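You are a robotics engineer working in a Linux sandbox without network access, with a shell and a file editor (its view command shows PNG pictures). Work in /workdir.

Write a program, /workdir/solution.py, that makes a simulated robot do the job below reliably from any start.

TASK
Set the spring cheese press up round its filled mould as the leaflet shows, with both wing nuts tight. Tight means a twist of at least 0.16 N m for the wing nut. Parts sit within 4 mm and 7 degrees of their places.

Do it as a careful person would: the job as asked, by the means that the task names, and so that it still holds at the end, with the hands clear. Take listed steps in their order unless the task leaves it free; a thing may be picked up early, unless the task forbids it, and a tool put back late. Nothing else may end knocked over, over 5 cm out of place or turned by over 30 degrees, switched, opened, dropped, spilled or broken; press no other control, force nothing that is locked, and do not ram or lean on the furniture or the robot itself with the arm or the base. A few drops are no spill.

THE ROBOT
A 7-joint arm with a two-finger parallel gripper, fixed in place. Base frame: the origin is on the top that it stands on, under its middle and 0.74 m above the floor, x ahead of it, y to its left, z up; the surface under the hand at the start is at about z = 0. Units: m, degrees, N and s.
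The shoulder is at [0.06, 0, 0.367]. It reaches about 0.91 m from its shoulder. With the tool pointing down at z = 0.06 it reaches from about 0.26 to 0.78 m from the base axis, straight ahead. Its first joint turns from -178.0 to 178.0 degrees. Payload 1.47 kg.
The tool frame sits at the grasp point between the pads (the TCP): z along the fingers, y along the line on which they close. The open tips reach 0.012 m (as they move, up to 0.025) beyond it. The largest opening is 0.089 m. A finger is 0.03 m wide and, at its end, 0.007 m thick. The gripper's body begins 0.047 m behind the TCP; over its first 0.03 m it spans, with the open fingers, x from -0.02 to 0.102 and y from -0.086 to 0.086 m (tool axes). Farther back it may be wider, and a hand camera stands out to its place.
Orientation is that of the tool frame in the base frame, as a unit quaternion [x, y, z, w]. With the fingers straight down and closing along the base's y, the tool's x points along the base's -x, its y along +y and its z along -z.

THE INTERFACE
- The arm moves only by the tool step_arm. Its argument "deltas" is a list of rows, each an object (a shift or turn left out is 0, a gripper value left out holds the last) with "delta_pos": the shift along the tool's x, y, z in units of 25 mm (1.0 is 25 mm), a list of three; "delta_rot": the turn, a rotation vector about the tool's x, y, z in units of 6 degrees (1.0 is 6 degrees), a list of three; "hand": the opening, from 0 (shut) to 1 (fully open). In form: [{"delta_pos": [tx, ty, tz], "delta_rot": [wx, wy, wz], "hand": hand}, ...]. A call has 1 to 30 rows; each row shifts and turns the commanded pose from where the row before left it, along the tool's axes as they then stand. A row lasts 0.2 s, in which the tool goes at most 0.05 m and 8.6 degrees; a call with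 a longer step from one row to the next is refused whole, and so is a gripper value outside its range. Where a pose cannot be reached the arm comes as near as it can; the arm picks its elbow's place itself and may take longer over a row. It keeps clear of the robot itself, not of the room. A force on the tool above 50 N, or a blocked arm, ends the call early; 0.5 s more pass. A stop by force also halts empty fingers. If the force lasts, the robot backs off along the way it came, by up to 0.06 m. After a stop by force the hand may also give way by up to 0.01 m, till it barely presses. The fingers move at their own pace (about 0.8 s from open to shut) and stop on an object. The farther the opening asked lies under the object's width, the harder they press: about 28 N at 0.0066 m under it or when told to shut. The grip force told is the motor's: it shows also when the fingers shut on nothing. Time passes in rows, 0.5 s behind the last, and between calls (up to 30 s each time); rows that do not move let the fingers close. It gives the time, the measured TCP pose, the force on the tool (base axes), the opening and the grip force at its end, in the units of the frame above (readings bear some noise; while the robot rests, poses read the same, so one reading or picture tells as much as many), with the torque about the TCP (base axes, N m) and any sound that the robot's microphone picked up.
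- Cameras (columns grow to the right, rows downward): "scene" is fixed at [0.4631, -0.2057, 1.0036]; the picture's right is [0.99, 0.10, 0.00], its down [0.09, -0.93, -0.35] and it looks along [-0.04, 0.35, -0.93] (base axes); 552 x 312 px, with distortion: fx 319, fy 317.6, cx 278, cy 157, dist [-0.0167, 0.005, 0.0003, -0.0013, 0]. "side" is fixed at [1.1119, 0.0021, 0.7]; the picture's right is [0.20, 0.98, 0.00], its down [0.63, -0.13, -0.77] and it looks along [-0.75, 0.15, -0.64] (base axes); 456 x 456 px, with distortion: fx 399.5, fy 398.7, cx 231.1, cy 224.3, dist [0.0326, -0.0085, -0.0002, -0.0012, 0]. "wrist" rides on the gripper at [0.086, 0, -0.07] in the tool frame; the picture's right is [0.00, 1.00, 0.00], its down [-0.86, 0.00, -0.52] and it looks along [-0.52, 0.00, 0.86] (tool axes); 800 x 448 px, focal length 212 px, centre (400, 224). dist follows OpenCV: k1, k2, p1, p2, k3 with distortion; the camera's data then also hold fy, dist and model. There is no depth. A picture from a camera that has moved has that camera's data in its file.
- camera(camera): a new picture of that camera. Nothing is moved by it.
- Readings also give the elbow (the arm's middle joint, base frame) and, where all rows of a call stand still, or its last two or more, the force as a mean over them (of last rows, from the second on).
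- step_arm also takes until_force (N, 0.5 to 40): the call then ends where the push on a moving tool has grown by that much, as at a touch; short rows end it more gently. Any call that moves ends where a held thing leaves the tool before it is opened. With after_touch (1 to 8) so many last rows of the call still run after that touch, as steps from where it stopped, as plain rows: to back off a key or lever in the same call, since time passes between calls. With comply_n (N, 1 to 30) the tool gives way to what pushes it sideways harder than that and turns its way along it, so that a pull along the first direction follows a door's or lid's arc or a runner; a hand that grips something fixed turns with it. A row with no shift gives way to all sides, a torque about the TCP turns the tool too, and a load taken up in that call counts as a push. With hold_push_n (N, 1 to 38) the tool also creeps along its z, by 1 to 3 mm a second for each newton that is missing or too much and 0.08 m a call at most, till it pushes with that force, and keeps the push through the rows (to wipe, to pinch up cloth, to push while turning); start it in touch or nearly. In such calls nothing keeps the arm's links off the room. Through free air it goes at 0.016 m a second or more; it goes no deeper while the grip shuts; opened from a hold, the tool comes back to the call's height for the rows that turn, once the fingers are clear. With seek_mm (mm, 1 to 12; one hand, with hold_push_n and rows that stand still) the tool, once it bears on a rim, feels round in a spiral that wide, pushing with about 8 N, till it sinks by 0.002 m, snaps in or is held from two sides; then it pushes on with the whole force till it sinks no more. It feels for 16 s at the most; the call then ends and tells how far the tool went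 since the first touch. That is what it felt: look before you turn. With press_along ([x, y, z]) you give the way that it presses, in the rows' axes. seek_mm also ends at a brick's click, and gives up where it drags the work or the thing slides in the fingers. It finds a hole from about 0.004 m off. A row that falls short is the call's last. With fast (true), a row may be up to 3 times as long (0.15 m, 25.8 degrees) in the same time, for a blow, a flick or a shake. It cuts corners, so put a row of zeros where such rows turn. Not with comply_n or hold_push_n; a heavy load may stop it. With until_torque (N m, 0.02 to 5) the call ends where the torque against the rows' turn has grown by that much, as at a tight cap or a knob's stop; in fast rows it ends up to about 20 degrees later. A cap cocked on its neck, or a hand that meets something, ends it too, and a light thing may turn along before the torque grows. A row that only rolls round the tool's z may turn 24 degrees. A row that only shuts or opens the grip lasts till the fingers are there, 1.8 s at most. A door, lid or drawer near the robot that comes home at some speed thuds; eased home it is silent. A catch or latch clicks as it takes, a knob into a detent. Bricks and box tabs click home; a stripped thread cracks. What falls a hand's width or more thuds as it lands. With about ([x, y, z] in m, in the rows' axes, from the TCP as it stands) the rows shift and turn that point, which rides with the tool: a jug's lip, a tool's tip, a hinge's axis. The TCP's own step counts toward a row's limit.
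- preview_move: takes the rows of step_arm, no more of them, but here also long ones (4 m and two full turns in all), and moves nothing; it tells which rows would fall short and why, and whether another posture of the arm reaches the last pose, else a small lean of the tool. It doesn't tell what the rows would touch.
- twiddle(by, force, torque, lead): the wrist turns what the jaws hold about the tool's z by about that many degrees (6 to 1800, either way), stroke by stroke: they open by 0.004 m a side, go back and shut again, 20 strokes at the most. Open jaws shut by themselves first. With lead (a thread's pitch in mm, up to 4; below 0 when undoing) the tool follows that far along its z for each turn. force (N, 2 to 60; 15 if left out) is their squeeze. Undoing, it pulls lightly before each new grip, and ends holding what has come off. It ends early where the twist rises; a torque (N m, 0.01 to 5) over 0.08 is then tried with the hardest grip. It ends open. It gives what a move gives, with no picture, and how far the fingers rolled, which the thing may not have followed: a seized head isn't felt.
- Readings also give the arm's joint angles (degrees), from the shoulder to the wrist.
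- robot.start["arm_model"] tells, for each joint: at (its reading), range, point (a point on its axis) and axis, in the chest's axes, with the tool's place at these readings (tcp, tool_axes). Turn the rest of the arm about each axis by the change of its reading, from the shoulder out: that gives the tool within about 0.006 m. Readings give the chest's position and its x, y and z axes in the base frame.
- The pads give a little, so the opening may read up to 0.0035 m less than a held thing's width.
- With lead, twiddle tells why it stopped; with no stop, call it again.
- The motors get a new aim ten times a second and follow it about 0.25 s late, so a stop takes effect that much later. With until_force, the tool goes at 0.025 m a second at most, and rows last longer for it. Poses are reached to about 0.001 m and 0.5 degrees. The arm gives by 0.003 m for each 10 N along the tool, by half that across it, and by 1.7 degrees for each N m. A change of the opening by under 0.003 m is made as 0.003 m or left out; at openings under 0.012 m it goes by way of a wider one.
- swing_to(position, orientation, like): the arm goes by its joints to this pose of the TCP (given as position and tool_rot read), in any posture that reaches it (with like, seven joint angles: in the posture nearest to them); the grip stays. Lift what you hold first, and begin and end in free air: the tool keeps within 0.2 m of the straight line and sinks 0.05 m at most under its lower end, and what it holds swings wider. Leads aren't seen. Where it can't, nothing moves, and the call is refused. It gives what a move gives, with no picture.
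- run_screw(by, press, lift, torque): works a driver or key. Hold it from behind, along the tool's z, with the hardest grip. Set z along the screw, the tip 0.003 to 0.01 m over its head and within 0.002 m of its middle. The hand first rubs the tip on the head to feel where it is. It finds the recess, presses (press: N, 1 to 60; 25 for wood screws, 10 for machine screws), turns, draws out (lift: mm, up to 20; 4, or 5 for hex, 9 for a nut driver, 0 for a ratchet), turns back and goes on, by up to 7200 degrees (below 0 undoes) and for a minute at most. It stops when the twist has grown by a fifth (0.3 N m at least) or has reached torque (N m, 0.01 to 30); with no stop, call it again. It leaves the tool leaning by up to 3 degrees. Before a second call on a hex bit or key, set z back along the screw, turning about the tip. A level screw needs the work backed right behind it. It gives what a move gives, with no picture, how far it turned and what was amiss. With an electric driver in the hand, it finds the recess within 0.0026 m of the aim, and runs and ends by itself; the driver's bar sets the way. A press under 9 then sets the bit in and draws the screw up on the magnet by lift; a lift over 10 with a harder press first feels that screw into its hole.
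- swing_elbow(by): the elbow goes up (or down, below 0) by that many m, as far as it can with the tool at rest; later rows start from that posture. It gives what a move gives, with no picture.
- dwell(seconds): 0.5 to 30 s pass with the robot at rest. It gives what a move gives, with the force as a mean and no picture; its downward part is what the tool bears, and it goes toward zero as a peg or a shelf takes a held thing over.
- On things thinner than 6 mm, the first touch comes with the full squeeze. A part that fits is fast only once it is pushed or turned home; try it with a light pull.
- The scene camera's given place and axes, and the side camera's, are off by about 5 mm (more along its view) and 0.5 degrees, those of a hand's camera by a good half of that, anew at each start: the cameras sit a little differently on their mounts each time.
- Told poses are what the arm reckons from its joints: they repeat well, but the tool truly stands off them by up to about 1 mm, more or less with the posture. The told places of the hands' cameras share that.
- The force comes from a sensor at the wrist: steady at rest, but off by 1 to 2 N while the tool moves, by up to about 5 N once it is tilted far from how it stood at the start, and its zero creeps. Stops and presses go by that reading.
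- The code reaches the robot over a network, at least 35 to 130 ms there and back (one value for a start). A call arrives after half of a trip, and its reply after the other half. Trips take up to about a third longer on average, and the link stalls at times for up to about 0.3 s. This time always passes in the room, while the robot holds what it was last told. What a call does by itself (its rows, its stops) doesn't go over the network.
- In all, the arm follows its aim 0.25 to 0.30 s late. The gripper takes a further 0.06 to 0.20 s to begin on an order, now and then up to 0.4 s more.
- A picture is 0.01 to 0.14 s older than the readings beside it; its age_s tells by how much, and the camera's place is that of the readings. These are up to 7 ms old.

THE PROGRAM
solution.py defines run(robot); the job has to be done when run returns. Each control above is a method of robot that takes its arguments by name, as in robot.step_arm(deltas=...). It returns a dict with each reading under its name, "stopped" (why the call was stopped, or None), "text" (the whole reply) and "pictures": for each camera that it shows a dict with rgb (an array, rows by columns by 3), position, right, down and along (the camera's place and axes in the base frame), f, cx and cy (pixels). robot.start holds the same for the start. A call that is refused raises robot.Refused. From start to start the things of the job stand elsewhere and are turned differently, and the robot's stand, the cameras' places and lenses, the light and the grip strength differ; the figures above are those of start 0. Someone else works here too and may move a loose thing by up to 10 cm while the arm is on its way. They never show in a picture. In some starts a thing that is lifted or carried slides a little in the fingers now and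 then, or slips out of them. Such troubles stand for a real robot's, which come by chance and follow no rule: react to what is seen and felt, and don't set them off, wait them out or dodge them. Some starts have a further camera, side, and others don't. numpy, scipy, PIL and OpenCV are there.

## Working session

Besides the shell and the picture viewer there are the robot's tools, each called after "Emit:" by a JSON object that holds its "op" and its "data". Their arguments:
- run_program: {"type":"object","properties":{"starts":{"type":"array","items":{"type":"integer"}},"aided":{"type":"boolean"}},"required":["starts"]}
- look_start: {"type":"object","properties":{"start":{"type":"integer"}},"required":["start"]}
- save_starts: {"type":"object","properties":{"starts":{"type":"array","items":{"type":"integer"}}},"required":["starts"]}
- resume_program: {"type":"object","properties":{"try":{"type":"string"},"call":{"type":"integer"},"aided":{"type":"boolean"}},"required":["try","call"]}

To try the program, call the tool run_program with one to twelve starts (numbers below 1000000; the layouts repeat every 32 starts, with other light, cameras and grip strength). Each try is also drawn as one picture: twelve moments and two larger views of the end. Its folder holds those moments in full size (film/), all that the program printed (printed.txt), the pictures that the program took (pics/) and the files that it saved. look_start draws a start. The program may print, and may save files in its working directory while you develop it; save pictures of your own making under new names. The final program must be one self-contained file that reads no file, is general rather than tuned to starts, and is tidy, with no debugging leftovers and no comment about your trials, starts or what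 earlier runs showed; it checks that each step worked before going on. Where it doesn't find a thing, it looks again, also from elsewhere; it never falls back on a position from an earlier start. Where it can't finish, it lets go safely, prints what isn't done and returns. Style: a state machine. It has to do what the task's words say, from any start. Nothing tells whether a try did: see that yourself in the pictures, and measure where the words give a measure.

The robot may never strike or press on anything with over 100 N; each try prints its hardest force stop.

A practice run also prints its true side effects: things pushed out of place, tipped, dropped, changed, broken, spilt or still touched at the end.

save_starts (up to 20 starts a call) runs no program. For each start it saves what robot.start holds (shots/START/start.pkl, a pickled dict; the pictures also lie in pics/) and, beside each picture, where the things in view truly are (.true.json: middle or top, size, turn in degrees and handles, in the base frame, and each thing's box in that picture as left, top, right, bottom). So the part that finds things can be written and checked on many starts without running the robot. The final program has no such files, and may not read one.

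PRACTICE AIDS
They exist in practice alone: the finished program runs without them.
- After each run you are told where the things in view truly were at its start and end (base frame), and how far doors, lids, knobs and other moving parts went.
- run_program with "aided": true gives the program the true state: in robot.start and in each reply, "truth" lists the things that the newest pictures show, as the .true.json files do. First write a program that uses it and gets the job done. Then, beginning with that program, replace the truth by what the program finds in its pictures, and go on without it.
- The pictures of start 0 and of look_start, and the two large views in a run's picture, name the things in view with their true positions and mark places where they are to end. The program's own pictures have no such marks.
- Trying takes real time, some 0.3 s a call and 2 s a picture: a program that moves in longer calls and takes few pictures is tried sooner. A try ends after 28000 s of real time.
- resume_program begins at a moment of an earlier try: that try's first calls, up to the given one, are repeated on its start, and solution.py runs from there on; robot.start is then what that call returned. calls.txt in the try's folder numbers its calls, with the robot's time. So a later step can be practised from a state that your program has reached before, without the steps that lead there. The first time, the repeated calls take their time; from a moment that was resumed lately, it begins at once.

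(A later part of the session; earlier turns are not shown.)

```bash
cd /workdir && awk '/STATE plan wing nut/{f=1} f' runs/042_start342/log.txt | grep -v "^    \|CANDID\|MOUNT\|FOUND" | awk '/STATE survey/{s=1} /STATE choose/{s=0} !s' | cut -c1-175 | head -125
```

```text
STATE plan wing nut
STATE pick wing nut
  429.4 set_jaws p [ 0.3282 -0.5007  0.2471] e [ 0.8 -0.2 -0.5] [-0.   0.  -0.2] F [-0.1 -0.6  0.2] T [ 0.07  0.   -0.01] w 0.0384 [-62  22   0 101   2  56 -69]   
  430.8 follow p [ 0.3283 -0.5001  0.2995] e [ 0.9  0.4 -0.8] [-0.2  0.  -0.2] F [-0.2 -0.3  0.8] T [ 0.04 -0.02 -0.01] w 0.0384 [-62  19  -1  97   2  63 -68]   
  434.8 swing p [ 0.2946 -0.7095  0.2987] e [ 0.4  0.1 -1.3] [-0.1 -0.1 -0.1] F [ 0.6  0.4 -0.1] T [-0.06  0.07 -0.03] w 0.0384 [-98  63  67  56 -71  75  50]   
  436.7 follow p [ 0.2942 -0.7095  0.1283] e [-0.   0.1 -0.3] [-0.1 -0.1 -0.1] F [0.6 0.  0.5] T [ 0.    0.09 -0.04] w 0.0384 [-99  74  58  63 -78  59  58]   
  PIC 59 
  FIT wing nut q 0.59 err [-0.2 -0.1  0. ] yaw -0.6 lean 90/90
  441.2 follow p [ 0.2945 -0.7103  0.0595] e [-0.2  0.3  0.9] [ 0.  -0.1 -0.1] F [ 0.5  0.2 -0.2] T [-0.04  0.08 -0.04] w 0.0384 [-97  81  55  59 -81  54  58]   [('until_force
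  PIC 60 
  FIT wing nut q 0.53 err [-0.1 -0.3  0. ] yaw -0.3 lean 90/90
  443.3 follow p [ 0.2942 -0.7106  0.0289] e [-0.5  0.2  0.3] [-0.1 -0.1  0.2] F [ 0.9  0.  -0.2] T [-0.03  0.13 -0.04] w 0.0384 [-95  84  53  56 -81  52  58]   [('until_force
  444.8 follow p [ 0.2946 -0.7107  0.0277] e [0. 0. 0.] [0. 0. 0.] F [0.7 0.1 0.8] T [ 0.02  0.1  -0.05] w 0.0384 [-95  84  53  56 -81  52  58] stopped in row 4: the force on 
  446.1 set_jaws p [ 0.2945 -0.7111  0.029 ] e [-0.1 -0.4  1.3] [-0.1 -0.1  0. ] F [0.3 0.  2.5] T [-0.06  0.1  -0.05] w 0.0163 [-95  84  53  56 -81  52  58]   
  447.4 follow p [ 0.2941 -0.7104  0.0526] e [-0.5  0.3 -0.1] [0. 0. 0.] F [ 0.5  0.2 -0.1] T [-0.02  0.08 -0.04] w 0.0163 [-96  81  54  59 -80  53  58]   
STATE relocate wing nut
  450.5 follow p [ 0.2939 -0.7108  0.1995] e [-0.7 -0.1 -0.6] [ 0.2 -0.  -0. ] F [ 0.3 -0.1 -0.2] T [-0.02  0.07 -0.03] w 0.0163 [-99  67  59  63 -71  63  54]   
  456.3 swing p [ 0.0887 -0.5108  0.201 ] e [ 0.2 -0.3  1. ] [ 0.2  0.  -0. ] F [-0.5 -0.8  0. ] T [ 0.09 -0.06  0.02] w 0.0161 [ -86   18   -8  117   30   49 -110]   
  457.6 follow p [ 0.0886 -0.5104  0.1291] e [0.1 0.1 0.1] [-0.   0.   0.1] F [-0.4 -0.4 -0.3] T [ 0.04 -0.05  0.02] w 0.0161 [ -87   26   -6  118   36   41 -116]   
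  461.2 follow p [ 0.0889 -0.5106  0.0541] e [ 0.4 -0.1  0.1] [-0.1  0.   0. ] F [-0.2 -0.6 -0.2] T [ 0.06 -0.01  0.02] w 0.0161 [ -89   37   -2  116   42   33 -123]   [('unti
  465.0 follow p [ 0.0887 -0.5105  0.0295] e [0. 0. 0.] [0. 0. 0.] F [-0.6 -0.6  0.6] T [ 0.06 -0.07  0.02] w 0.0161 [ -90   41   -1  114   44   31 -125] stopped in row 14: th
  466.1 set_jaws p [ 0.0887 -0.5104  0.0294] e [ 0.   0.1 -0.1] [0. 0. 0.] F [-0.2 -0.5 -0.3] T [ 0.05 -0.04  0.01] w 0.0329 [ -90   41   -1  114   44   31 -125]   
  467.6 follow p [ 0.0888 -0.5105  0.1289] e [ 0.1  0.  -0.6] [-0.1  0.1 -0. ] F [-0.4 -0.4 -0.3] T [ 0.05 -0.05  0.01] w 0.0329 [ -87   26   -6  118   36   40 -116]   
  PIC 61 
  FIT wing nut q 0.46 err [ 0.5 -0.4  0. ] yaw -2.4 lean 90/90
STATE plan wing nut
STATE pick wing nut
  469.1 set_jaws p [ 0.0887 -0.5105  0.1288] e [ 0.   0.  -0.7] [0. 0. 0.] F [-0.5 -0.6 -0.2] T [ 0.06 -0.07  0.02] w 0.0541 [ -87   26   -6  118   36   40 -116]   
  470.1 follow p [ 0.089  -0.5102  0.1403] e [0.3 0.3 0. ] [0. 0. 0.] F [-0.4 -0.9 -0.3] T [ 0.1  -0.06  0.03] w 0.0541 [ -87   25   -6  119   36   42 -115]   
  476.6 swing p [ 0.0952 -0.4961  0.1406] e [0.  0.3 0.6] [-0.1 -0.1 -0.2] F [-0.4 -0.6  0.6] T [ 0.08 -0.06 -0.02] w 0.0541 [-22  56 -73 117  64  62 127]   
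  477.4 follow p [ 0.0952 -0.4966  0.1233] e [ 0.  -0.2 -0.2] [ 0.  -0.2 -0.1] F [-0.3 -0.7  0.3] T [ 0.08 -0.03 -0.01] w 0.0541 [-23  57 -70 117  65  60 126]   
  PIC 62 
  FIT wing nut q 0.44 err [ 0.6  0.  -0. ] yaw 8.3 lean 90/90
  481.7 follow p [ 0.0932 -0.497   0.0538] e [-0.1 -0.3  0.3] [ 0.  -0.2 -0. ] F [-0.4 -0.4  0.1] T [ 0.04 -0.06 -0.01] w 0.0541 [-29  62 -61 115  72  54 112]   [('until_force
  PIC 63 
  FIT wing nut q 0.36 err [ 1.1  0.4 -0.1] yaw 12.3 lean 90/90
  484.3 follow p [ 0.0929 -0.4973  0.0241] e [-0.2 -0.5  0.6] [ 0.3 -0.  -0.3] F [-0.2 -0.4  0.4] T [ 0.03 -0.03 -0.02] w 0.0541 [-31  65 -57 113  75  52 108]   [('until_force
  485.8 follow p [ 0.0928 -0.4973  0.0224] e [0. 0. 0.] [0. 0. 0.] F [ 0.1 -0.4  0.9] T [ 0.07 -0.03 -0.01] w 0.0541 [-31  65 -57 113  75  52 107] stopped in row 3: the force 
  487.0 set_jaws p [ 0.0936 -0.4977  0.0248] e [ 0.8 -0.4  2.4] [-0.3  0.   0.5] F [ 0.1 -0.9  4. ] T [ 0.05 -0.03 -0.06] w 0.0304 [-31  64 -57 113  75  52 107]   
  488.7 set_jaws p [ 0.0937 -0.4975  0.0248] e [ 0.9 -0.2  2.4] [-0.2 -0.   0.5] F [-0.2 -0.6  0. ] T [ 0.07 -0.02 -0.02] w 0.0541 [-31  64 -57 113  75  52 107]   
SETBACK the jaws missed the wing nut
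STATE recover wing nut
  489.9 rest p [ 0.0937 -0.4975  0.0248] e [ 0.9 -0.2  2.4] [-0.2 -0.   0.5] F [-0.3 -0.7  0.1] T [ 0.08 -0.03 -0.03] w 0.0541 [-31  64 -57 113  75  52 107]   
  493.7 follow p [ 0.0935 -0.4972  0.2604] e [-0.2  0.3 -2.6] [-0.2 -0.  -0.2] F [-0.2 -0.7  0.1] T [ 0.09 -0.02 -0.02] w 0.0541 [-15  47 -87 113  50  72 118]   
STATE choose wing nut
STATE plan wing nut
STATE pick wing nut
  531.2 set_jaws p [ 0.3557 -0.206   0.3097] e [ 0.3 -0.4 -0.3] [ 0.1  0.2 -0.2] F [-0.2 -0.4  0.3] T [ 0.03 -0.04 -0.01] w 0.0541 [-33 -20  -2 140  -1  60 -34]   
  532.6 follow p [ 0.3555 -0.2056  0.3409] e [ 0.1 -0.   0.5] [-0.   0.1 -0.2] F [-0.1 -0.4 -0.2] T [ 0.05 -0.03 -0.01] w 0.0541 [-33 -22  -2 136  -1  66 -34]   
  537.8 swing p [ 0.0909 -0.498   0.3406] e [ 0.  -0.6  0.6] [ 0.   0.2 -0. ] F [ 0.  -0.4  0. ] T [ 0.04 -0.01 -0.02] w 0.0541 [-159   46   95  105  -46   83 -142]   
  540.2 follow p [ 0.0912 -0.4977  0.1231] e [ 0.3 -0.3 -0.4] [ 0.   0.2 -0. ] F [-0.3 -0.5  0.2] T [ 0.07 -0.03 -0.02] w 0.0541 [-150   58   71  117  -66   61 -133]   
  PIC 70 
  FIT wing nut q 0.44 err [-0.6  0.1 -0.1] yaw -5.8 lean 90/90
  544.5 follow p [ 0.0919 -0.4961  0.0536] e [-0.3  0.3  0.1] [ 0.2  0.1 -0. ] F [-0.4 -0.5  0. ] T [ 0.06 -0.06 -0.02] w 0.0541 [-145   64   62  115  -74   56 -128]   [('unti
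  PIC 71 
  FIT wing nut q 0.32 err [-0.5 -0.2 -0. ] yaw -7.9 lean 90/90
  547.1 follow p [ 0.0931 -0.4965  0.0235] e [ 0.5  0.2 -0. ] [0.1 0.1 0.2] F [-0.1 -0.7  0.5] T [ 0.09 -0.02 -0.01] w 0.0541 [-142   66   58  113  -76   53 -125]   [('until_f
  548.4 follow p [ 0.0927 -0.4969  0.0223] e [0. 0. 0.] [0. 0. 0.] F [-0.7 -0.1  1.3] T [ 0.04 -0.07  0.  ] w 0.0541 [-142   66   58  113  -76   53 -125] stopped in row 3: the
  549.7 set_jaws p [ 0.0935 -0.4975  0.0241] e [ 0.8 -0.6  1.8] [-0.1 -0.1 -0. ] F [ 0.3 -0.3  3.9] T [ 0.06 -0.04 -0.04] w 0.0407 [-142   66   58  113  -76   53 -125]   
  550.8 follow p [ 0.0926 -0.4967  0.0471] e [-0.1  0.2 -0.2] [ 0.1 -0.1 -0. ] F [-0.2 -0.6 -0.3] T [ 0.08 -0.03 -0.01] w 0.0407 [-144   63   61  115  -74   54 -126]   
STATE stand_up wing nut
  553.5 follow p [ 0.0926 -0.4961  0.2601] e [-0.1  0.8  0.3] [0. 0. 0.] F [-0.2 -0.7  0.1] T [ 0.1  -0.03 -0.01] w 0.0407 [-157   48   87  113  -50   73 -136]   
  555.2 swing p [ 0.2152 -0.4733  0.1644] e [0. 0. 0.] [0. 0. 0.] F [-1.4 -1.1  0.8] T [ 0.13 -0.2   0.02] w 0.0299 [-137   40   64  121  -34   44 -103] the held thing left th
SETBACK the held thing left the tool; the commanded pose is now the measured one
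STATE recover wing nut
  556.4 rest p [ 0.2142 -0.4742  0.1649] e [-1.  -0.9  0.5] [-0.1  0.1 -0.2] F [-0.7 -0.7 -0.2] T [ 0.09 -0.12  0.01] w 0.0299 [-137   40   64  121  -34   44 -103]   
  558.4 follow p [ 0.2144 -0.4744  0.264 ] e [ 0.2 -0.2  1. ] [-0.1 -0.  -0. ] F [-0.8 -0.8  0.1] T [ 0.1  -0.11  0.02] w 0.0299 [-147   33   79  117  -24   55 -107]   
STATE choose wing nut
STATE plan wing nut
STATE pick wing nut
  599.0 set_jaws p [ 0.3913 -0.1403  0.3096] e [-0.3 -0.4 -0.4] [ 0.1 -0.1 -0. ] F [ 0.2 -0.4  0.1] T [0.05 0.02 0.  ] w 0.0536 [-21 -20  -2 140   0  60 -60]   
  603.8 swing p [ 0.1872 -0.4514  0.1997] e [-0.1  0.1 -0.3] [ 0.2  0.  -0.3] F [ 0.1 -0.6  0.4] T [ 0.06  0.02 -0.01] w 0.0536 [-75  10   1 127   0  43  90]   
  605.1 follow p [ 0.1871 -0.4513  0.1234] e [-0.2  0.2 -0.1] [ 0.3  0.  -0.1] F [-0.4 -0.8  0.3] T [ 0.1  -0.07 -0.01] w 0.0536 [-74  20   0 129   0  31  90]   
  PIC 78 
  FIT wing nut q 0.49 err [-0.2 -0.3 -0. ] yaw 5.5 lean 90/90
  608.8 follow p [ 0.1864 -0.4527  0.0538] e [-0.7  0.8  0.3] [0.1 0.1 0. ] F [ 0.  -0.5  0.3] T [ 0.05 -0.02 -0.01] w 0.0536 [-76  31   2 127  -2  22  86]   [('until_force', 
  PIC 79 
  FIT wing nut q 0.39 err [ 0.2  0.1 -0. ] yaw 5.3 lean 90/90
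  611.6 follow p [ 0.1876 -0.4533  0.0231] e [ 0.1 -0.3 -0.4] [0.1 0.1 0.3] F [-0.2 -0.6  0.4] T [ 0.07 -0.03 -0.01] w 0.0536 [-75  36   1 126  -2  18  86]   [('until_force', 
  613.0 follow p [ 0.1878 -0.4534  0.0223] e [0. 0. 0.] [0. 0. 0.] F [-0.3 -0.1  0.9] T [ 0.05 -0.04 -0.01] w 0.0536 [-75  36   1 126  -2  18  86] stopped in row 4: the force 
  614.3 set_jaws p [ 0.1883 -0.4544  0.0241] e [ 0.5 -1.   1.8] [ 0.  -0.1 -0. ] F [-0.2 -0.7  3.9] T [ 0.11 -0.05  0.  ] w 0.0412 [-76  36   1 126  -2  18  86]   
  615.4 follow p [ 0.1872 -0.4523  0.0466] e [-0.6  1.1 -0.7] [0. 0. 0.] F [-0.3 -0.2  0.1] T [ 0.01 -0.04 -0.01] w 0.0412 [-75  32   1 127  -2  21  86]   
STATE stand_up wing nut
  617.6 follow p [ 0.1872 -0.4523  0.1401] e [-0.6  1.1 -0.4] [0. 0. 0.] F [ 0.2 -0.3 -0.2] T [0.03 0.02 0.  ] w 0.0412 [-74  18   0 128   0  34  84]   
  622.5 swing p [ 0.0353 -0.4794  0.1398] e [ 0.3  0.2 -0.2] [-0.1  0.1  0.1] F [ 1.4  0.8 -0.7] T [-0.12  0.08 -0.18] w 0.0412 [-86  48  -2 149  10 -82   4]   
  623.3 follow p [ 0.0352 -0.4796  0.1295] e [ 0.2 -0.  -0.4] [-0.   0.   0.3] F [ 1.3  0.9 -0.4] T [-0.1   0.08 -0.16] w 0.0412 [-86  50  -2 148  10 -82   5]   
  627.0 follow p [ 0.035  -0.4795  0.0547] e [ 0.   0.1 -0.2] [-0.   0.1  0.2] F [ 1.2  0.8 -1. ] T [-0.17  0.09 -0.16] w 0.0412 [-85  66  -2 137  11 -87   7]   [('until_force
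  630.6 follow p [ 0.0344 -0.4793  0.0284] e [0. 0. 0.] [0. 0. 0.] F [ 1.3  0.7 -0.5] T [-0.13  0.09 -0.16] w 0.0297 [-86  72  -2 132  10 -88   6] stopped in row 14: the held 
  631.9 set_jaws p [ 0.0344 -0.4793  0.0285] e [0.  0.  0.1] [0. 0. 0.] F [ 1.6  1.1 -0.3] T [-0.12  0.11 -0.2 ] w 0.0536 [-86  72  -2 132  10 -88   6]   
  633.4 follow p [ 0.0338 -0.4791  0.1287] e [-0.6  0.2  0.3] [0.1 0.1 0. ] F [0.8 1.1 0. ] T [-0.11  0.06 -0.13] w 0.0536 [-86  50  -2 148  10 -82   5]   
  PIC 80 
  FIT wing nut q 0.01 err [-11.  -22.1  -0.5] yaw -77.3 lean 0/0
SETBACK the wing nut is not where it was
STATE recover wing nut
  635.3 rest p [ 0.0342 -0.4795  0.1285] e [-0.2 -0.2  0.1] [0. 0. 0.] F [ 1.4  0.8 -0.2] T [-0.11  0.09 -0.18] w 0.0536 [-86  50  -2 148  10 -83   5]   
  637.8 follow p [ 0.0347 -0.479   0.2629] e [ 0.5  0.5 -0.1] [-0.  -0.   0.1] F [ 1.2  0.9 -0.1] T [-0.09  0.07 -0.15] w 0.0536 [-82  16  -4 161  12 -62   0]   
STATE choose wing nut
STATE plan wing nut
STATE pick wing nut
  676.1 set_jaws p [ 0.4137 -0.068   0.3099] e [ 0.2 -0.2 -0.1] [ 0.1 -0.1 -0. ] F [-0.1 -0.3  0.1] T [ 0.04 -0.01 -0.01] w 0.034 [-10 -20   0 140   0  60 -85]   
  681.0 swing p [ 0.0465 -0.4521  0.2   ] e [0.7 0.3 0. ] [ 0. -0. -0.] F [-0.4 -0.3  0.3] T [ 0.03 -0.06 -0.02] w 0.034 [-85   8  -7 131   1  42 -64]   
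  683.1 follow p [ 0.0455 -0.4528  0.1276] e [-0.3 -0.4 -0.2] [ 0.  -0.  -0.2] F [ 0.  -0.3  0.5] T [ 0.03 -0.01  0.  ] w 0.034 [-89  17  -3 132   2  30 -64]   
  PIC 87 
  FIT wing nut q 0.54 err [ 0.6 -0.5 -0.5] yaw -0.4 lean 0/0
  686.9 follow p [ 0.0464 -0.4524  0.058 ] e [-0.2  0.1  0.2] [ 0.  -0.  -0.2] F [ 0.1 -0.2  0.5] T [ 0.02  0.01 -0.01] w 0.034 [-89  29  -2 131   3  20 -65]   [('until_force'
  PIC 88 
  FIT wing nut q 0.48 err [ 0.8 -0.6 -0.4] yaw -0.4 lean 0/0
  689.0 follow p [ 0.0466 -0.4525  0.0278] e [-0.2  0.   0. ] [ 0.  -0.  -0.2] F [-0.3 -0.5  0.2] T [ 0.07 -0.05 -0.01] w 0.034 [-90  34  -2 130   3  16 -66]   [('until_force'
  690.2 set_jaws p [ 0.0466 -0.4524  0.0278] e [-0.2  0.1  0. ] [ 0.  -0.  -0.2] F [-0.3 -0.5  0.4] T [ 0.05 -0.04 -0.01] w 0.0161 [-90  34  -2 130   3  16 -66]   
  691.3 follow p [ 0.0467 -0.4524  0.0528] e [-0.1  0.1  0. ] [ 0.  -0.  -0.2] F [-0.2 -0.5 -0.1] T [ 0.08 -0.03 -0.01] w 0.0161 [-89  29  -2 131   3  20 -65]   
STATE carry wing nut
  693.0 follow p [ 0.0469 -0.4524  0.1996] e [ 0.1  0.1 -0.1] [ 0.1 -0.  -0.2] F [-0.4 -0.5 -0.1] T [ 0.06 -0.08 -0.02] w 0.0161 [-87   8  -5 131   1  42 -64]   
  694.6 swing p [ 0.311  -0.3238  0.2512] e [0.7 1.2 0.5] [ 0.1 -0.2  0.1] F [-0.4 -0.4 -0.3] T [ 0.07 -0.05 -0.01] w 0.0161 [-55  -6   2 136   0  49 -58]   
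STATE align wing nut
  PIC 89 
  HAND wing nut q 0.52 err [1.4 0.3 0.1] yaw 0.5 lean 0/0
  FIT base q 0.58 err [-0.2  0.6 -0.2] yaw -0.1 lean 0/0
  696.4 follow p [ 0.3107 -0.3252  0.2357] e [ 0.3 -0.2  0.1] [0.3 0.2 0.1] F [-0.2 -0.4  0.2] T [ 0.04 -0.04 -0.01] w 0.0161 [-54  -4   2 137   0  46 -58]   [('until_force', 
  PIC 90 
  HAND wing nut q 0.53 err [ 1.   0.4 -0.2] yaw 0.3 lean 0/0
  FIT base q 0.58 err [-0.1  0.6 -0.1] yaw -0.1 lean 0/0
  697.9 follow p [ 0.3105 -0.3252  0.2246] e [0.1 0.2 0.2] [-0.2  0.1  0.1] F [-0.2 -0.4  0.3] T [ 0.05 -0.04  0.  ] w 0.0161 [-54  -3   2 138   0  44 -58]   [('until_force', 
STATE enter wing nut
  698.8 follow p [ 0.3104 -0.3252  0.2233] e [ 0.   0.2 -0.1] [-0.2  0.1  0.1] F [-0.3 -0.7  0.1] T [ 0.1  -0.06 -0.01] w 0.0161 [-54  -3   2 139   0  44 -58]   
  701.4 follow p [ 0.3108 -0.3249  0.216 ] e [0. 0. 0.] [0. 0. 0.] F [ 0.7 -0.4  0.6] T [0.11 0.03 0.  ] w 0.0161 [-54  -2   2 139   0  42 -58] stopped in row 10: the force on
```

```bash
cd /workdir; ls; cat build.sh; wc -l src/*; ls runs | tail -5
```

```text
__pycache__
build.sh
dev
pics
runs
shots
solution.py
src
start0
#!/bin/bash
cd /workdir
ALL="src/a_geo.py src/b_arm.py src/c1_shapes.py src/c2_view.py src/c3_eyes.py src/d_job.py"
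case $1 in
 debug) cat $ALL src/x_debug.py > solution.py;;
 final) cat $ALL | grep -v '^ *trace(' > solution.py;;
esac
python3 -m py_compile solution.py
  395 src/a_geo.py
  263 src/b_arm.py
  164 src/c1_shapes.py
  226 src/c2_view.py
  277 src/c3_eyes.py
  447 src/d_job.py
   58 src/x_debug.py
 1830 total
042_start343
043_start340
044_start340
045_start338
046_start338
```

```bash
cd /workdir; cat src/d_job.py
```

```text
# ---------------------------------------------------------------- the job

TIGHT = 0.23              # N m, with a margin over the twist that is asked
FIRST_TURN = 120          # degrees, with which a nut takes the thread
STROKE_OPENING = 0.056    # clears the wings
LOOKOUT = 0.33            # a height at which the hand is above everything on the table
# Turn from the base's azimuth, reach, roll and tilt of the hand.
VIEWPOINTS = ((-35, 0.36, -60, 0), (-30, 0.43, 0, 31), (0, 0.46, 0, 31), (30, 0.43, 0, 31), (35, 0.36, 60, 0))


class Job:
    """The state machine. Each state is a method that returns the next state, or None at the end."""
    MOST_SETBACKS = 8        # in one step
    MOST_STATES = 500
    MOST_GRASPS = 8

    def __init__(self, robot):
        self.robot, self.world, self.arm = robot, World(), Arm(robot)
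        self.planner, self.eyes = Planner(self.arm.kin, self.world), Eyes(self.arm, self.world)
        self.part = None      # the part being worked on
        self.hold = None      # its pose in the tool frame while it is held
        self.grasp = None     # how it is taken
        self.then = None      # the state that follows the grasp
        self.fitting = None   # how it is put in
        self.setbacks = self.grasps = self.surveys = 0

    def run(self):
        state, steps = self.look_round, itertools.count()
        while state is not None and self.setbacks < self.MOST_SETBACKS + 3:
            if self.setbacks >= self.MOST_SETBACKS or next(steps) > self.MOST_STATES:
                state = self.finish
            try:
                trace("STATE", state.__name__, self.part and self.part.kind.name)
                state = state()
            except (Setback, self.robot.Refused, ValueError, cv2.error) as trouble:
                trace("SETBACK", trouble)
                print(f"{state.__name__}: {trouble}")
                self.count_setbacks(self.setbacks + 1)
                state = self.recover
        undone = [f"{part.kind.name} not fitted" for part in self.world.steps if not part.fitted] + \
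            ["wing nut not tight" for nut in self.world.nuts if not nut.tight]
        print("Not done: " + ", ".join(undone) if undone else "The press is set up, and both wing nuts are tight.")

    def count_setbacks(self, count):
        """With each setback in a step, fainter sightings and other ways are given a turn."""
        self.setbacks, self.planner.variety, self.eyes.strictness = count, count / 2, 0.9 ** count

    # ------------------------------------------------------------ going places

    def travel(self, goal, q):
        """Takes the hand, with what it holds, to a pose in free air."""
        arm = self.arm
        balls, but = np.vstack([finger_balls(arm.width), PALM_BALLS]), []
        if self.hold is not None:
            points = self.hold(self.part.kind.hull())
            balls, but = np.vstack([balls, np.c_[points, np.zeros(len(points))]]), [self.part]
        (rise, fall), postures = self.planner.route(arm.q, q, balls, but)
        if rise > MM and not arm.shift(UP * rise) and self.hold is not None:
            self.check_hold()
        for posture in postures[:-1]:
            arm.swing(posture)
        arm.swing(postures[-1], goal.shifted(UP * fall))
        if fall > MM:
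            self.go(goal)

    def go(self, goal, pace=0.03, **options):
        if not self.arm.move(goal, pace, **options):
            raise Setback(self.arm.stopped or "the hand did not get there")

    def go_above(self, option):
        self.travel(option.pose.shifted(UP * option.rise), option.above)

    def look_from(self, options):
        """A list with the view from the best of the options; it is empty if none of them is within reach."""
        option = self.planner.best(options)
        if option is None:
            return []
        self.go_above(option)
        return [self.eyes.look()]

    # ------------------------------------------------------------ holding

    def squeezed(self):
        """The opening that is asked of the jaws for a firm grip."""
        return max(0.0, self.grasp.width - self.grasp.give - 0.012)

    def holding(self):
        return self.hold is not None and self.arm.width > self.squeezed() + MM

    def check_hold(self):
        if not self.holding() or not self.grasp.grips(self.arm.width):
            raise Setback(f"the {self.part.kind.name} has slipped")

    def let_go(self, opening, rise, slide_out=0.0):
        self.part.pose, self.hold = self.arm.pose @ self.hold, None
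        self.arm.set_jaws(opening)
        if slide_out:
            self.arm.shift(-self.arm.aim.R[:, 2] * slide_out, 4 * MM)
        self.arm.shift(UP * rise)

    def best_fitting(self, hold):
        part, seat = self.part, self.world.seat(self.part)
        options = self.planner.placings(part, hold, seat, (0, 180) if part.kind is BAR else range(0, 360, 15))
        if part.kind is NUT:    # the wrist alone has to start the thread
            azimuth = self.arm.kin.azimuth(seat.p)
            options = [option for option in options
                       if option.pose.lean > 165 and wrap(azimuth - option.pose.yaw) < 155 - FIRST_TURN]
        for option in options:
            option.cost = 2 * abs(option.pose.R[:, 1] @ seat.R[:, 1]) if part.rod else 0
        nested = [other for other in self.world.steps if other.kind is MOULD and part.kind is FOLLOWER]
        return self.planner.best(options, but=[part] + nested)

    def best_setting_down(self, attitudes):
        """Where and how to put the held part on a bare spot of the table, in one of the given (axes, cost)."""
        kind, world, kin = self.part.kind, self.world, self.arm.kin
        spots, margins = world.bare_spots[:, :3], world.bare_spots[:, 3]
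        room = np.minimum(world.room(np.c_[spots, 0 * margins][:, None], [self.part]), margins) - kind.length / 2
        ways = [abs(apart(spot, kin.shoulder) - 0.52) / 0.05 + apart(spot, world.base.pose.p) / 0.1 for spot in spots]
        costs = ways + np.maximum(0, 0.14 - room) / 0.02
        good = [index for index in np.argsort(costs) if room[index] > 0.02 and kin.azimuth(spots[index]) < LAST_AZIMUTH]
        options = [Option(resting(kind, spots[index], spin(yaw) @ R) @ self.hold.inverse(),
                          min(self.grasp.width + 0.012, FULL_OPENING), costs[index] + cost)
                   for index in good[:12] for R, cost in attitudes for yaw in range(0, 360, 30)]
        return self.planner.best(options, but=[self.part])

    def set_down(self, attitudes=(), slide_out=0.0):
        """Puts the held part on a bare spot, or else back where it was taken."""
        option = self.best_setting_down(attitudes or [(self.part.at_rest().R, 0)]) or self.grasp
        self.go_above(option)
        if self.arm.move(option.pose.shifted(UP * 0.025), until_force=8):
            self.arm.move(option.pose.shifted(-UP * MM), 2 * MM, until_force=3)
        self.let_go(option.opening, option.rise, slide_out)

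    def over_seat(self, height):
        """The tool pose, headed as it is now, that holds the part upright over its seat at a height."""
        seat, now = self.world.seat(self.part), self.arm.aim @ self.hold
        yaw = now.yaw + wrap(seat.yaw - now.yaw, 180) if self.part.kind is BAR else now.yaw
        return Pose(seat.p * FLAT + UP * height, spin(yaw)) @ self.hold.inverse()

    def held_height(self):
        return (self.arm.pose @ self.hold).p[2]

    # ------------------------------------------------------------ states: finding

    def look_round(self):
        """Finds the base and the leaflet, from above everything and close to the robot."""
        arm, kin, world = self.arm, self.arm.kin, self.world
        arm.set_jaws(FULL_OPENING)
        arm.shift(UP * max(0, LOOKOUT - arm.pose.p[2]))
        views, start = [self.eyes.look()], kin.azimuth(arm.pose.p)
        middle, roll = np.clip(start, -25, 25) + (0, 15, -15)[self.setbacks % 3], np.copysign(155, arm.q[6])
        if arm.q[1] > 0 and abs(arm.q[2]) > np.radians(45):    # with the elbow out sideways the hand would sag
            arm.swing(kin.stand_upper_arm(arm.q))
        for turn in (-45, 0, 45)[::1 if start < middle else -1]:
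            pose = Pose(kin.around(middle + turn, 0.38, LOOKOUT), down(middle + turn - roll))
            q = kin.solve(pose)
            if q is not None:
                arm.swing(q, pose)
                views.append(self.eyes.look())
        self.eyes.get_bearings(views)
        trace("  FOUND", world)
        for part in (world.base, world.leaflet):
            if part.pose is None:
                raise Setback(f"the {part.kind.name} is not in sight")
        return self.survey

    def survey(self):
        """Looks over the table from several places round the base, other ones each time."""
        arm, kin = self.arm, self.arm.kin
        arm.set_jaws(FULL_OPENING)
        views, middle = [self.eyes.look()], kin.azimuth(self.world.base.pose.p)
        aside = (0, 1, -1)[self.surveys % 3]
        self.surveys += 1
        for turn, reach, roll, tilt in VIEWPOINTS[::1 if kin.azimuth(arm.pose.p) < middle else -1]:
            azimuth = min(middle + turn + 12 * aside, LAST_AZIMUTH)
            pose = Pose(kin.around(azimuth, reach, 0.31), down(azimuth + roll + 25 * aside, tilt))
            views += self.look_from([Option(pose, FULL_OPENING, rise=0)])
        self.eyes.search(views)
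        return self.choose

    def choose(self):
        """Takes up the first step of the leaflet that is not done."""
        world = self.world
        todo = [part for part in world.steps if not part.fitted]
        if not todo:
            return self.tighten
        self.part = todo[0]
        if any(part.pose is None for part in todo) and self.surveys < 3:
            return self.survey
        if self.part.pose is None:
            raise Setback(f"the {self.part.kind.name} is not in sight")
        return self.plan

    # ------------------------------------------------------------ states: fetching

    def plan(self):
        """Chooses a grasp to fit the part, else to stand it up, else to move it somewhere better."""
        part, planner = self.part, self.planner
        self.grasps += 1
        if self.grasps > self.MOST_GRASPS:
            self.grasps = 0
            raise Setback(f"the {part.kind.name} cannot be taken the right way")
        if part.upright:
            self.then = self.carry
            self.grasp = planner.best(planner.grasps(part), part,
                                      suits=lambda option: self.best_fitting(option.pose.inverse() @ part.pose))
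        else:
            self.then = self.stand_up
            self.grasp = planner.best(planner.righting_grasps(part), part)
        if self.grasp is None:
            self.then = self.relocate
            self.grasp = planner.best(planner.grasps(part), part)
        if self.grasp is None:
            raise Setback(f"there is no room to take the {part.kind.name}")
        return self.pick

    def pick(self):
        arm, part, grasp = self.arm, self.part, self.grasp
        arm.set_jaws(grasp.opening)
        self.go_above(grasp)
        pose = grasp.pose
        for rise in (max(0.03, part.kind.height - part.kind.tips_at + 0.012), 0):
            before = part.pose
            self.eyes.find(part, self.eyes.look())
            turn = 0 if part.kind.is_round and part.upright else wrap(part.pose.yaw - before.yaw)
            tilt = (before.inverse() @ part.pose).lean
            if apart(before.p, part.pose.p) > 8 * MM or abs(turn) > 12 or tilt > (12 if part.rod else 7):
                return self.plan
            pose = pose.turned(spin(turn), before.p).shifted((part.pose.p - before.p) * FLAT)
            self.go(pose.shifted(part.off_rest().R[:, 2] * rise), until_force=8)
        if part.kind is NUT and not part.upright:    # a wing may lie on the table, so the tips go right down to it
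            arm.move(pose.shifted(-UP * 5 * MM), 1.5 * MM, until_force=3)
        arm.set_jaws(self.squeezed())
        if not grasp.grips(arm.width):
            arm.set_jaws(grasp.opening)
            raise Setback(f"the jaws missed the {part.kind.name}")
        self.hold = arm.pose.inverse() @ part.pose
        if part.on_table:
            part.at_press = None
        self.go(arm.aim.shifted(UP * 0.025), 0.015)
        overhang = 0.02 - gaps([STAND_PLATE], part.pose(part.kind.hull())).min()
        if overhang > 0:
            self.go(arm.aim.shifted(level(heading(part.pose.p - [*STAND_PLATE[:2], 0])) * 1.4 * overhang))
        self.check_hold()
        return self.then

    def relocate(self):
        self.set_down()
        self.eyes.find(self.part, self.eyes.look())
        return self.plan

    def stand_up(self):
        """Tips the lying part most of the way onto its underside; its weight does the rest."""
        part = self.part
        leans = (90,) if part.pose.lean > 105 else {BAR: (40, 45), SPRING: (0, 5, 10), NUT: (15, 20, 25)}[part.kind]
        self.set_down([(tipped(part.pose.yaw, lean), lean / 3) for lean in leans], 0.02 * (part.kind is BAR))
        if part.pose.lean < 60:
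            part.pose = Pose(part.pose.p * FLAT, spin(part.pose.yaw))
        self.eyes.find(part, self.eyes.look())
        return self.plan

    def carry(self):
        self.fitting = self.best_fitting(self.hold)
        if self.fitting is None:
            raise Setback(f"there is no room to fit the {self.part.kind.name}")
        self.go_above(self.fitting)
        return self.align

    # ------------------------------------------------------------ states: fitting

    def align(self):
        """Sees the base and the held part in one picture, and brings the part over its seat."""
        base = self.world.base
        for height in (0.015, 0.004):
            self.check_hold()
            view, before = self.eyes.look(), base.pose
            self.hold = self.eyes.in_hand(self.part, self.hold, view)
            self.eyes.find(base, view)
            if apart(before.p, base.pose.p) > 8 * MM or abs(wrap(base.pose.yaw - before.yaw)) > 5:
                return self.carry
            if (self.arm.pose @ self.hold).lean > 20:
                raise Setback(f"the {self.part.kind.name} has turned in the fingers")
            self.go(self.over_seat(self.part.kind.mouth + height), until_force=8)
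            self.part.at_press = self.arm.pose @ self.hold
        return self.enter

    def enter(self):
        """Lowers the held part through the mouth of its seat, feeling round for the way in if it catches."""
        arm, kind = self.arm, self.part.kind
        inside = max(kind.mouth - 6 * MM, kind.seat)
        ahead = heading(np.cross(UP, arm.pose.R[:, 1]))
        probes = [(0, 0)] + [(radius, angle) for radius, count in ((1.3, 6), (2.6, 10), (3.9, 14))
                             for angle in np.arange(count) * 360 / count]
        for radius, angle in sorted(probes, key=lambda probe: probe[0] * (2 - abs(level(probe[1])[0]))):
            self.check_hold()
            aside = level(ahead + angle) * radius * MM
            arm.move(self.over_seat(kind.mouth + 3 * MM).shifted(aside))
            arm.move(self.over_seat(inside - MM).shifted(aside), MM, until_force=7)
            trace("LOWER", radius, angle, (arm.pose @ self.hold).p, arm.force)
            if self.held_height() < inside + 2 * MM:
                return self.start_thread if kind is NUT else self.lower
            arm.shift(UP * 4 * MM)
        raise Setback(f"the {kind.name} does not go in")

    def lower(self):
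        """Takes the part down to its seat and lets go; on the rods it may slide the rest of the way."""
        arm, seat = self.arm, self.part.kind.seat
        for _ in range(3):
            if self.held_height() > seat + 8 * MM:
                arm.shift(UP * (seat + 6 * MM - self.held_height()), 5 * MM, until_force=10)
            if seat + 2 * MM < self.held_height() < seat + 8 * MM:
                arm.shift(UP * (seat - MM - self.held_height()), 1.5 * MM, until_force=4)
        self.let_go(self.fitting.opening, self.fitting.rise)
        return self.check_fit

    def start_thread(self):
        self.arm.twist(FIRST_TURN, (self.arm.pose @ self.hold).p, pace=12, hold_push_n=4)
        self.let_go(STROKE_OPENING, 0.04)
        return self.check_fit

    def check_fit(self):
        self.part.at_press = self.part.pose
        return self.note_fit if self.eyes.on_seat(self.part, self.eyes.look()) else self.inspect

    def inspect(self):
        """Looks for the part on the press from several sides; if it is out of its place there, it is taken again."""
        part, seat, views = self.part, self.world.seat(self.part), []
        over = seat.p * FLAT + UP * (ROD_TOP + 0.045)
        self.arm.set_jaws(FULL_OPENING)
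        for side in self.planner.random.uniform(0, 120) + np.array([0, 120, 240]):
            part.pose = part.at_press
            options = [Option(Pose(over, down(side + turn, tilt)), FULL_OPENING, (abs(turn) + abs(tilt)) / 20, rise=0)
                       for turn in (0, -30, 30) for tilt in (0, -20, 20)]
            for view in self.look_from(options):
                if self.eyes.on_seat(part, view):
                    return self.note_fit
                views.append(view)
        if views and self.eyes.find_on_press(part, [part.at_press, seat], views):
            return self.note_fit if self.world.seated(part) else self.plan
        return self.survey

    def note_fit(self):
        self.part.fitted, self.grasps = True, 0
        self.count_setbacks(0)
        return self.choose

    # ------------------------------------------------------------ states: tightening

    def tighten(self):
        """Runs the nuts down by turns, so that the cross bar stays level."""
        loose = [nut for nut in self.world.nuts if not nut.tight]
        if not loose:
            return self.finish
        self.part = min(loose, key=lambda nut: nut.turned)
        if self.part.turned > 20 * 360:
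            raise Setback("the wing nut does not get tight")
        return self.run_down

    def run_down(self):
        """Turns a nut by its boss, about half a turn at a stroke, till it meets the collar."""
        arm, nut = self.arm, self.part
        azimuth = arm.kin.azimuth(self.world.seat(nut).p)

        def grip(yaw):
            height = nut.pose.p[2] + 4 * MM + tip_reach(NUT.width)
            return Pose(self.world.seat(nut).p * FLAT + UP * height, down(yaw + wrap(nut.pose.yaw - yaw, 180)))

        option = Option(grip(azimuth + 45), STROKE_OPENING, rise=0.04)
        if self.planner.posture(option) == np.inf:
            raise Setback("the wing nut is out of reach")
        arm.set_jaws(STROKE_OPENING)
        self.go_above(option)
        nut.at_press = nut.pose
        if not self.eyes.on_seat(nut, self.eyes.look()):
            nut.pose = nut.at_press
            if self.setbacks > 1:
                nut.fitted = False
                raise Setback("the wing nut is not seen on its rod")
        self.go(grip(option.pose.yaw), until_force=6)
        axis = arm.aim.p * FLAT
        for stroke in range(4):
            if stroke:
                arm.twist(-180, axis)
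            arm.set_jaws(0)
            if abs(arm.width - NUT.width) > 3 * MM:
                arm.set_jaws(STROKE_OPENING)
                raise Setback("the jaws missed the wing nut")
            start = wrap(arm.aim.yaw - azimuth)
            free = arm.twist(start + 90, axis, pace=12, until_torque=0.1)
            nut.tight = not free and self.snug(axis)
            turned = start - wrap(arm.pose.yaw - azimuth)
            trace("STROKE", nut.rod, arm.torque, arm.force, arm.width, nut.tight, round(turned))
            nut.pose, nut.turned = Pose(nut.pose.p - UP * PITCH * turned / 360, spin(arm.pose.yaw)), nut.turned + turned
            axis = axis + arm.force * FLAT * 0.03 * MM
            arm.set_jaws(STROKE_OPENING)
            if not free:
                break
        arm.shift(UP * 0.04)
        return self.tighten

    def snug(self, axis):
        """Turns on in small steps, in which the pads come to bear on the wings. Returns whether the nut is tight."""
        for _ in range(22):
            self.arm.twist(2.5, axis)
            trace("SNUG", self.arm.torque, self.arm.force, self.arm.width)
            if self.arm.torque[2] > TIGHT:
                return True
        return False

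    # ------------------------------------------------------------ states: trouble and the end

    def get_clear(self):
        """Lifts the hand off whatever it is at."""
        arm = self.arm
        arm.rest()
        if not self.holding():
            self.hold = None
        top = ROD_TOP if gaps(self.world.base.solids(), arm.pose.p) < 0.25 else 0.08
        arm.aim = arm.pose
        arm.shift(UP * np.clip(top + 0.07 - arm.pose.p[2], 0, 0.25), 0.015)

    def recover(self):
        if self.world.base.pose is not None:
            self.get_clear()
        if self.hold is not None:
            if self.setbacks == 1 and self.then == self.carry:
                return self.carry
            self.set_down()
            self.part.at_press = None
        if self.world.base.pose is None or self.world.leaflet.pose is None:
            return self.look_round
        lost_at_press = self.part and self.part.at_press and not self.part.fitted
        return self.inspect if lost_at_press else self.survey

    def finish(self):
        """Leaves the hand empty and clear of the press."""
        if self.world.base.pose is not None:
            self.get_clear()
        if self.hold is not None:
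            self.set_down()
        self.arm.shift(UP * max(0, 0.32 - self.arm.pose.p[2]))


def run(robot):
    Job(robot).run()
```

```bash
cd /workdir; ./build.sh debug; tail -62 solution.py; cat dev/summ.py
```

```text
def run(robot):
    Job(robot).run()


import pickle as _pickle
np.set_printoptions(precision=4, suppress=True, linewidth=250)
_state = {"n": 0, "truth": [], "old": []}
def _err(kind, pose):
    t = true_near(kind, pose(UP * kind.height / 2), _state["truth"] + _state["old"] * (not any(t["name"] == _NAMES[kind.name] for t in _state["truth"]))) if _state["truth"] else None
    if not t: return f"at {np.round(pose(UP * kind.height / 2), 4)} yaw {pose.yaw:.0f} lean {pose.lean:.0f}"
    b = true_pose(kind, t); mid = UP * kind.height / 2
    return f"err {np.round((pose(mid) - b(mid)) * 1e3, 1)} yaw {0 if kind.is_round and pose.lean < 45 else wrap(pose.yaw - b.yaw, 180):.1f} lean {pose.lean:.0f}/{t['tilt']}"
def _text(x):
    if isinstance(x, Fit): return f"q {x.quality:.2f} " + _err(x.kind, x.pose)
    if isinstance(x, World):
        keep = _state["truth"]; _state["truth"] = _state["old"]
        out = "".join(f"\n    {p.kind.name} " + (_err(p.kind, p.pose) if p.pose else "NONE") for p in [x.base, x.leaflet] + x.steps if not p.fitted)
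        _state["truth"] = keep; return out
    return str(x)
def trace(*a):
    if a[0] == "STATE": _state["tag"] = f"{a[1]} {a[2]}"
    with open("log.txt", "a") as f: f.write(" ".join(map(_text, a)) + "\n")
def _logged(name):
    inner = getattr(Arm, name)
    def outer(self, *a, **k):
        try: return inner(self, *a, **k)
        finally:
            r = self.reply
            trace(f"  {r['time_s']:.1f} {name} p", self.pose.p, "e", np.round((self.pose.p - self.aim.p) * 1e3, 1), np.round(np.degrees(rotvec(self.pose.R @ self.aim.R.T)), 1), "F", self.force, "T", self.torque, "w", self.width, np.round(np.degrees(self.q)).astype(int), (self.stopped or "")[:70], r.get("sound", ""), list(k.items()) or "")
    setattr(Arm, name, outer)
_read = Arm.read
def _read2(self, reply): self.reply = reply; _read(self, reply)
Arm.read = _read2
for _n in ("follow", "swing", "set_jaws", "rest"): _logged(_n)
def _picture(self, tag=""):
    r = self.robot.camera(camera="wrist"); _state["n"] += 1; _state["truth"] = r.get("truth", [])
    if _state["n"] == 1: trace("KEYS", list(r), list(r["pictures"]["wrist"]))
    if _state.get("tag", "").split()[0] not in ("survey", "look_round") or _state.get("prev", "") != _state.get("tag"): _state["old"] = []
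    _state["prev"] = _state.get("tag")
    for t in _state["truth"]: _state["old"] = [o for o in _state["old"] if not (o["name"] == t["name"] and apart(o["centre"], t["centre"]) < 0.01)] + [t]
    pic = dict(r["pictures"]["wrist"]); pic["png"] = cv2.imencode(".png", pic.pop("rgb")[:, :, ::-1])[1]
    _pickle.dump(dict(pic=pic, truth=_state["truth"], width=self.width, tag=tag or _state.get("tag", ""), q=self.q, belief=_belief()), open(f"p{_state['n']:03d}.pkl", "wb"))
    trace("  PIC", _state["n"], tag)
    return r["pictures"]["wrist"]
Arm.picture = _picture
_NAMES = {"base": "press base", "drip dish": "drip dish", "mould": "filled cheese mould", "follower": "cheese follower", "cross bar": "cross bar", "spring": "press spring", "collar": "thrust collar", "wing nut": "wing nut", "leaflet": "cheese press leaflet"}
def true_pose(kind, t):
    c = np.array(t["centre"])
    if kind is BASE or kind is LEAFLET: return Pose(c * FLAT, spin(t["yaw"]))
    R = spin(t["yaw"]) @ rot([np.radians(t["tilt"] if t["tilt"] > 45 else 0), 0, 0])
    return Pose(c - R[:, 2] * kind.height / 2, R)
def true_near(kind, p, truth=None):
    T = [t for t in (truth or _state["truth"]) if t["name"] == _NAMES[kind.name]]
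    return min(T, key=lambda t: np.linalg.norm(np.array(t["centre"]) - p)) if T else None
_job_init = Job.__init__
def _job_init2(self, robot): _job_init(self, robot); _state["job"] = self
Job.__init__ = _job_init2
def _belief():
    j = _state["job"]; w = j.world; P = [w.base, w.leaflet] + w.steps
    return dict(parts=[(p.pose and (p.pose.p, p.pose.R), p.fitted) for p in P], part=P.index(j.part) if j.part else None, hold=j.hold and (j.hold.p, j.hold.R), tool=(j.arm.pose.p, j.arm.pose.R))
import sys, re, glob, numpy as np
for run in sorted(glob.glob(f"/workdir/runs/{sys.argv[1]}*")):
    try: L = open(run + "/log.txt").read().split("\n")
    except FileNotFoundError: continue
    tag, probes, out, t = "", [], [], 0; fmax = (0, ""); tq = []
    for i, l in enumerate(L):
        if l.startswith("STATE"):
            tag = l[6:]
            if tag.startswith("enter"): probes.append([tag[6:9], 0])
            if tag.startswith(("inspect", "relocate")): out.append(f"{t} {tag}")
        m = re.match(r"  ([\d.]+) (follow|swing|set_jaws|rest) .* F \[([^\]]*)\] T \[([^\]]*)\]", l)
        if m:
            t = m[1]; f = np.linalg.norm(np.array(m[3].split(), float))
            if f > fmax[0]: fmax = (round(f, 1), f"{t} {tag}")
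            if "thud" in l or "crack" in l: out.append(f"{t} {tag} SOUND " + l[-90:])
        if l.startswith("LOWER"): probes[-1][1] += 1
        if l.startswith("SETBACK"): out.append(f"{t} {tag}: {l}")
        if l.startswith("STROKE") and "True" in l: tq.append(re.search(r"\[([^\]]*)\]", l)[1].split()[2])
        m = re.match(r"  (FIT|HAND) (.*) q ([\d.]+) (err \[([^\]]*)\] yaw (\S+) lean (\d+)/(\d+))?", l)
        if m:
            bad = m[4] and (np.linalg.norm(np.array(m[5].split(), float)[:2]) > 3 or abs(float(m[5].split()[2])) > 4 or abs(float(m[6])) > 8 or abs(int(m[7]) - int(m[8])) > 5)
            if bad or float(m[3]) < 0.28: out.append(f"{t} {tag}: {l.strip()}")
        m = re.match(r"    (.*?) (NONE|err \[([^\]]*)\] yaw (\S+) lean (\d+)/(\d+))", l)
        if m and (tag.startswith("survey") or m[1] in ("base", "leaflet")) and (m[2] == "NONE" or np.linalg.norm(np.array(m[3].split(), float)) > 6 or abs(int(m[5]) - int(m[6])) > 5 or abs(float(m[4])) > 15): out.append(f"{t} {tag}: {l.strip()}")
    print(run.split("/")[-1], "probes", " ".join(f"{a}{b}" for a, b in probes if b > 1) or "-", "| maxF", fmax, "| torques", tq)
    for o in out[:int(sys.argv[2]) if len(sys.argv) > 2 else 12]: print("    ", o[:170])
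```

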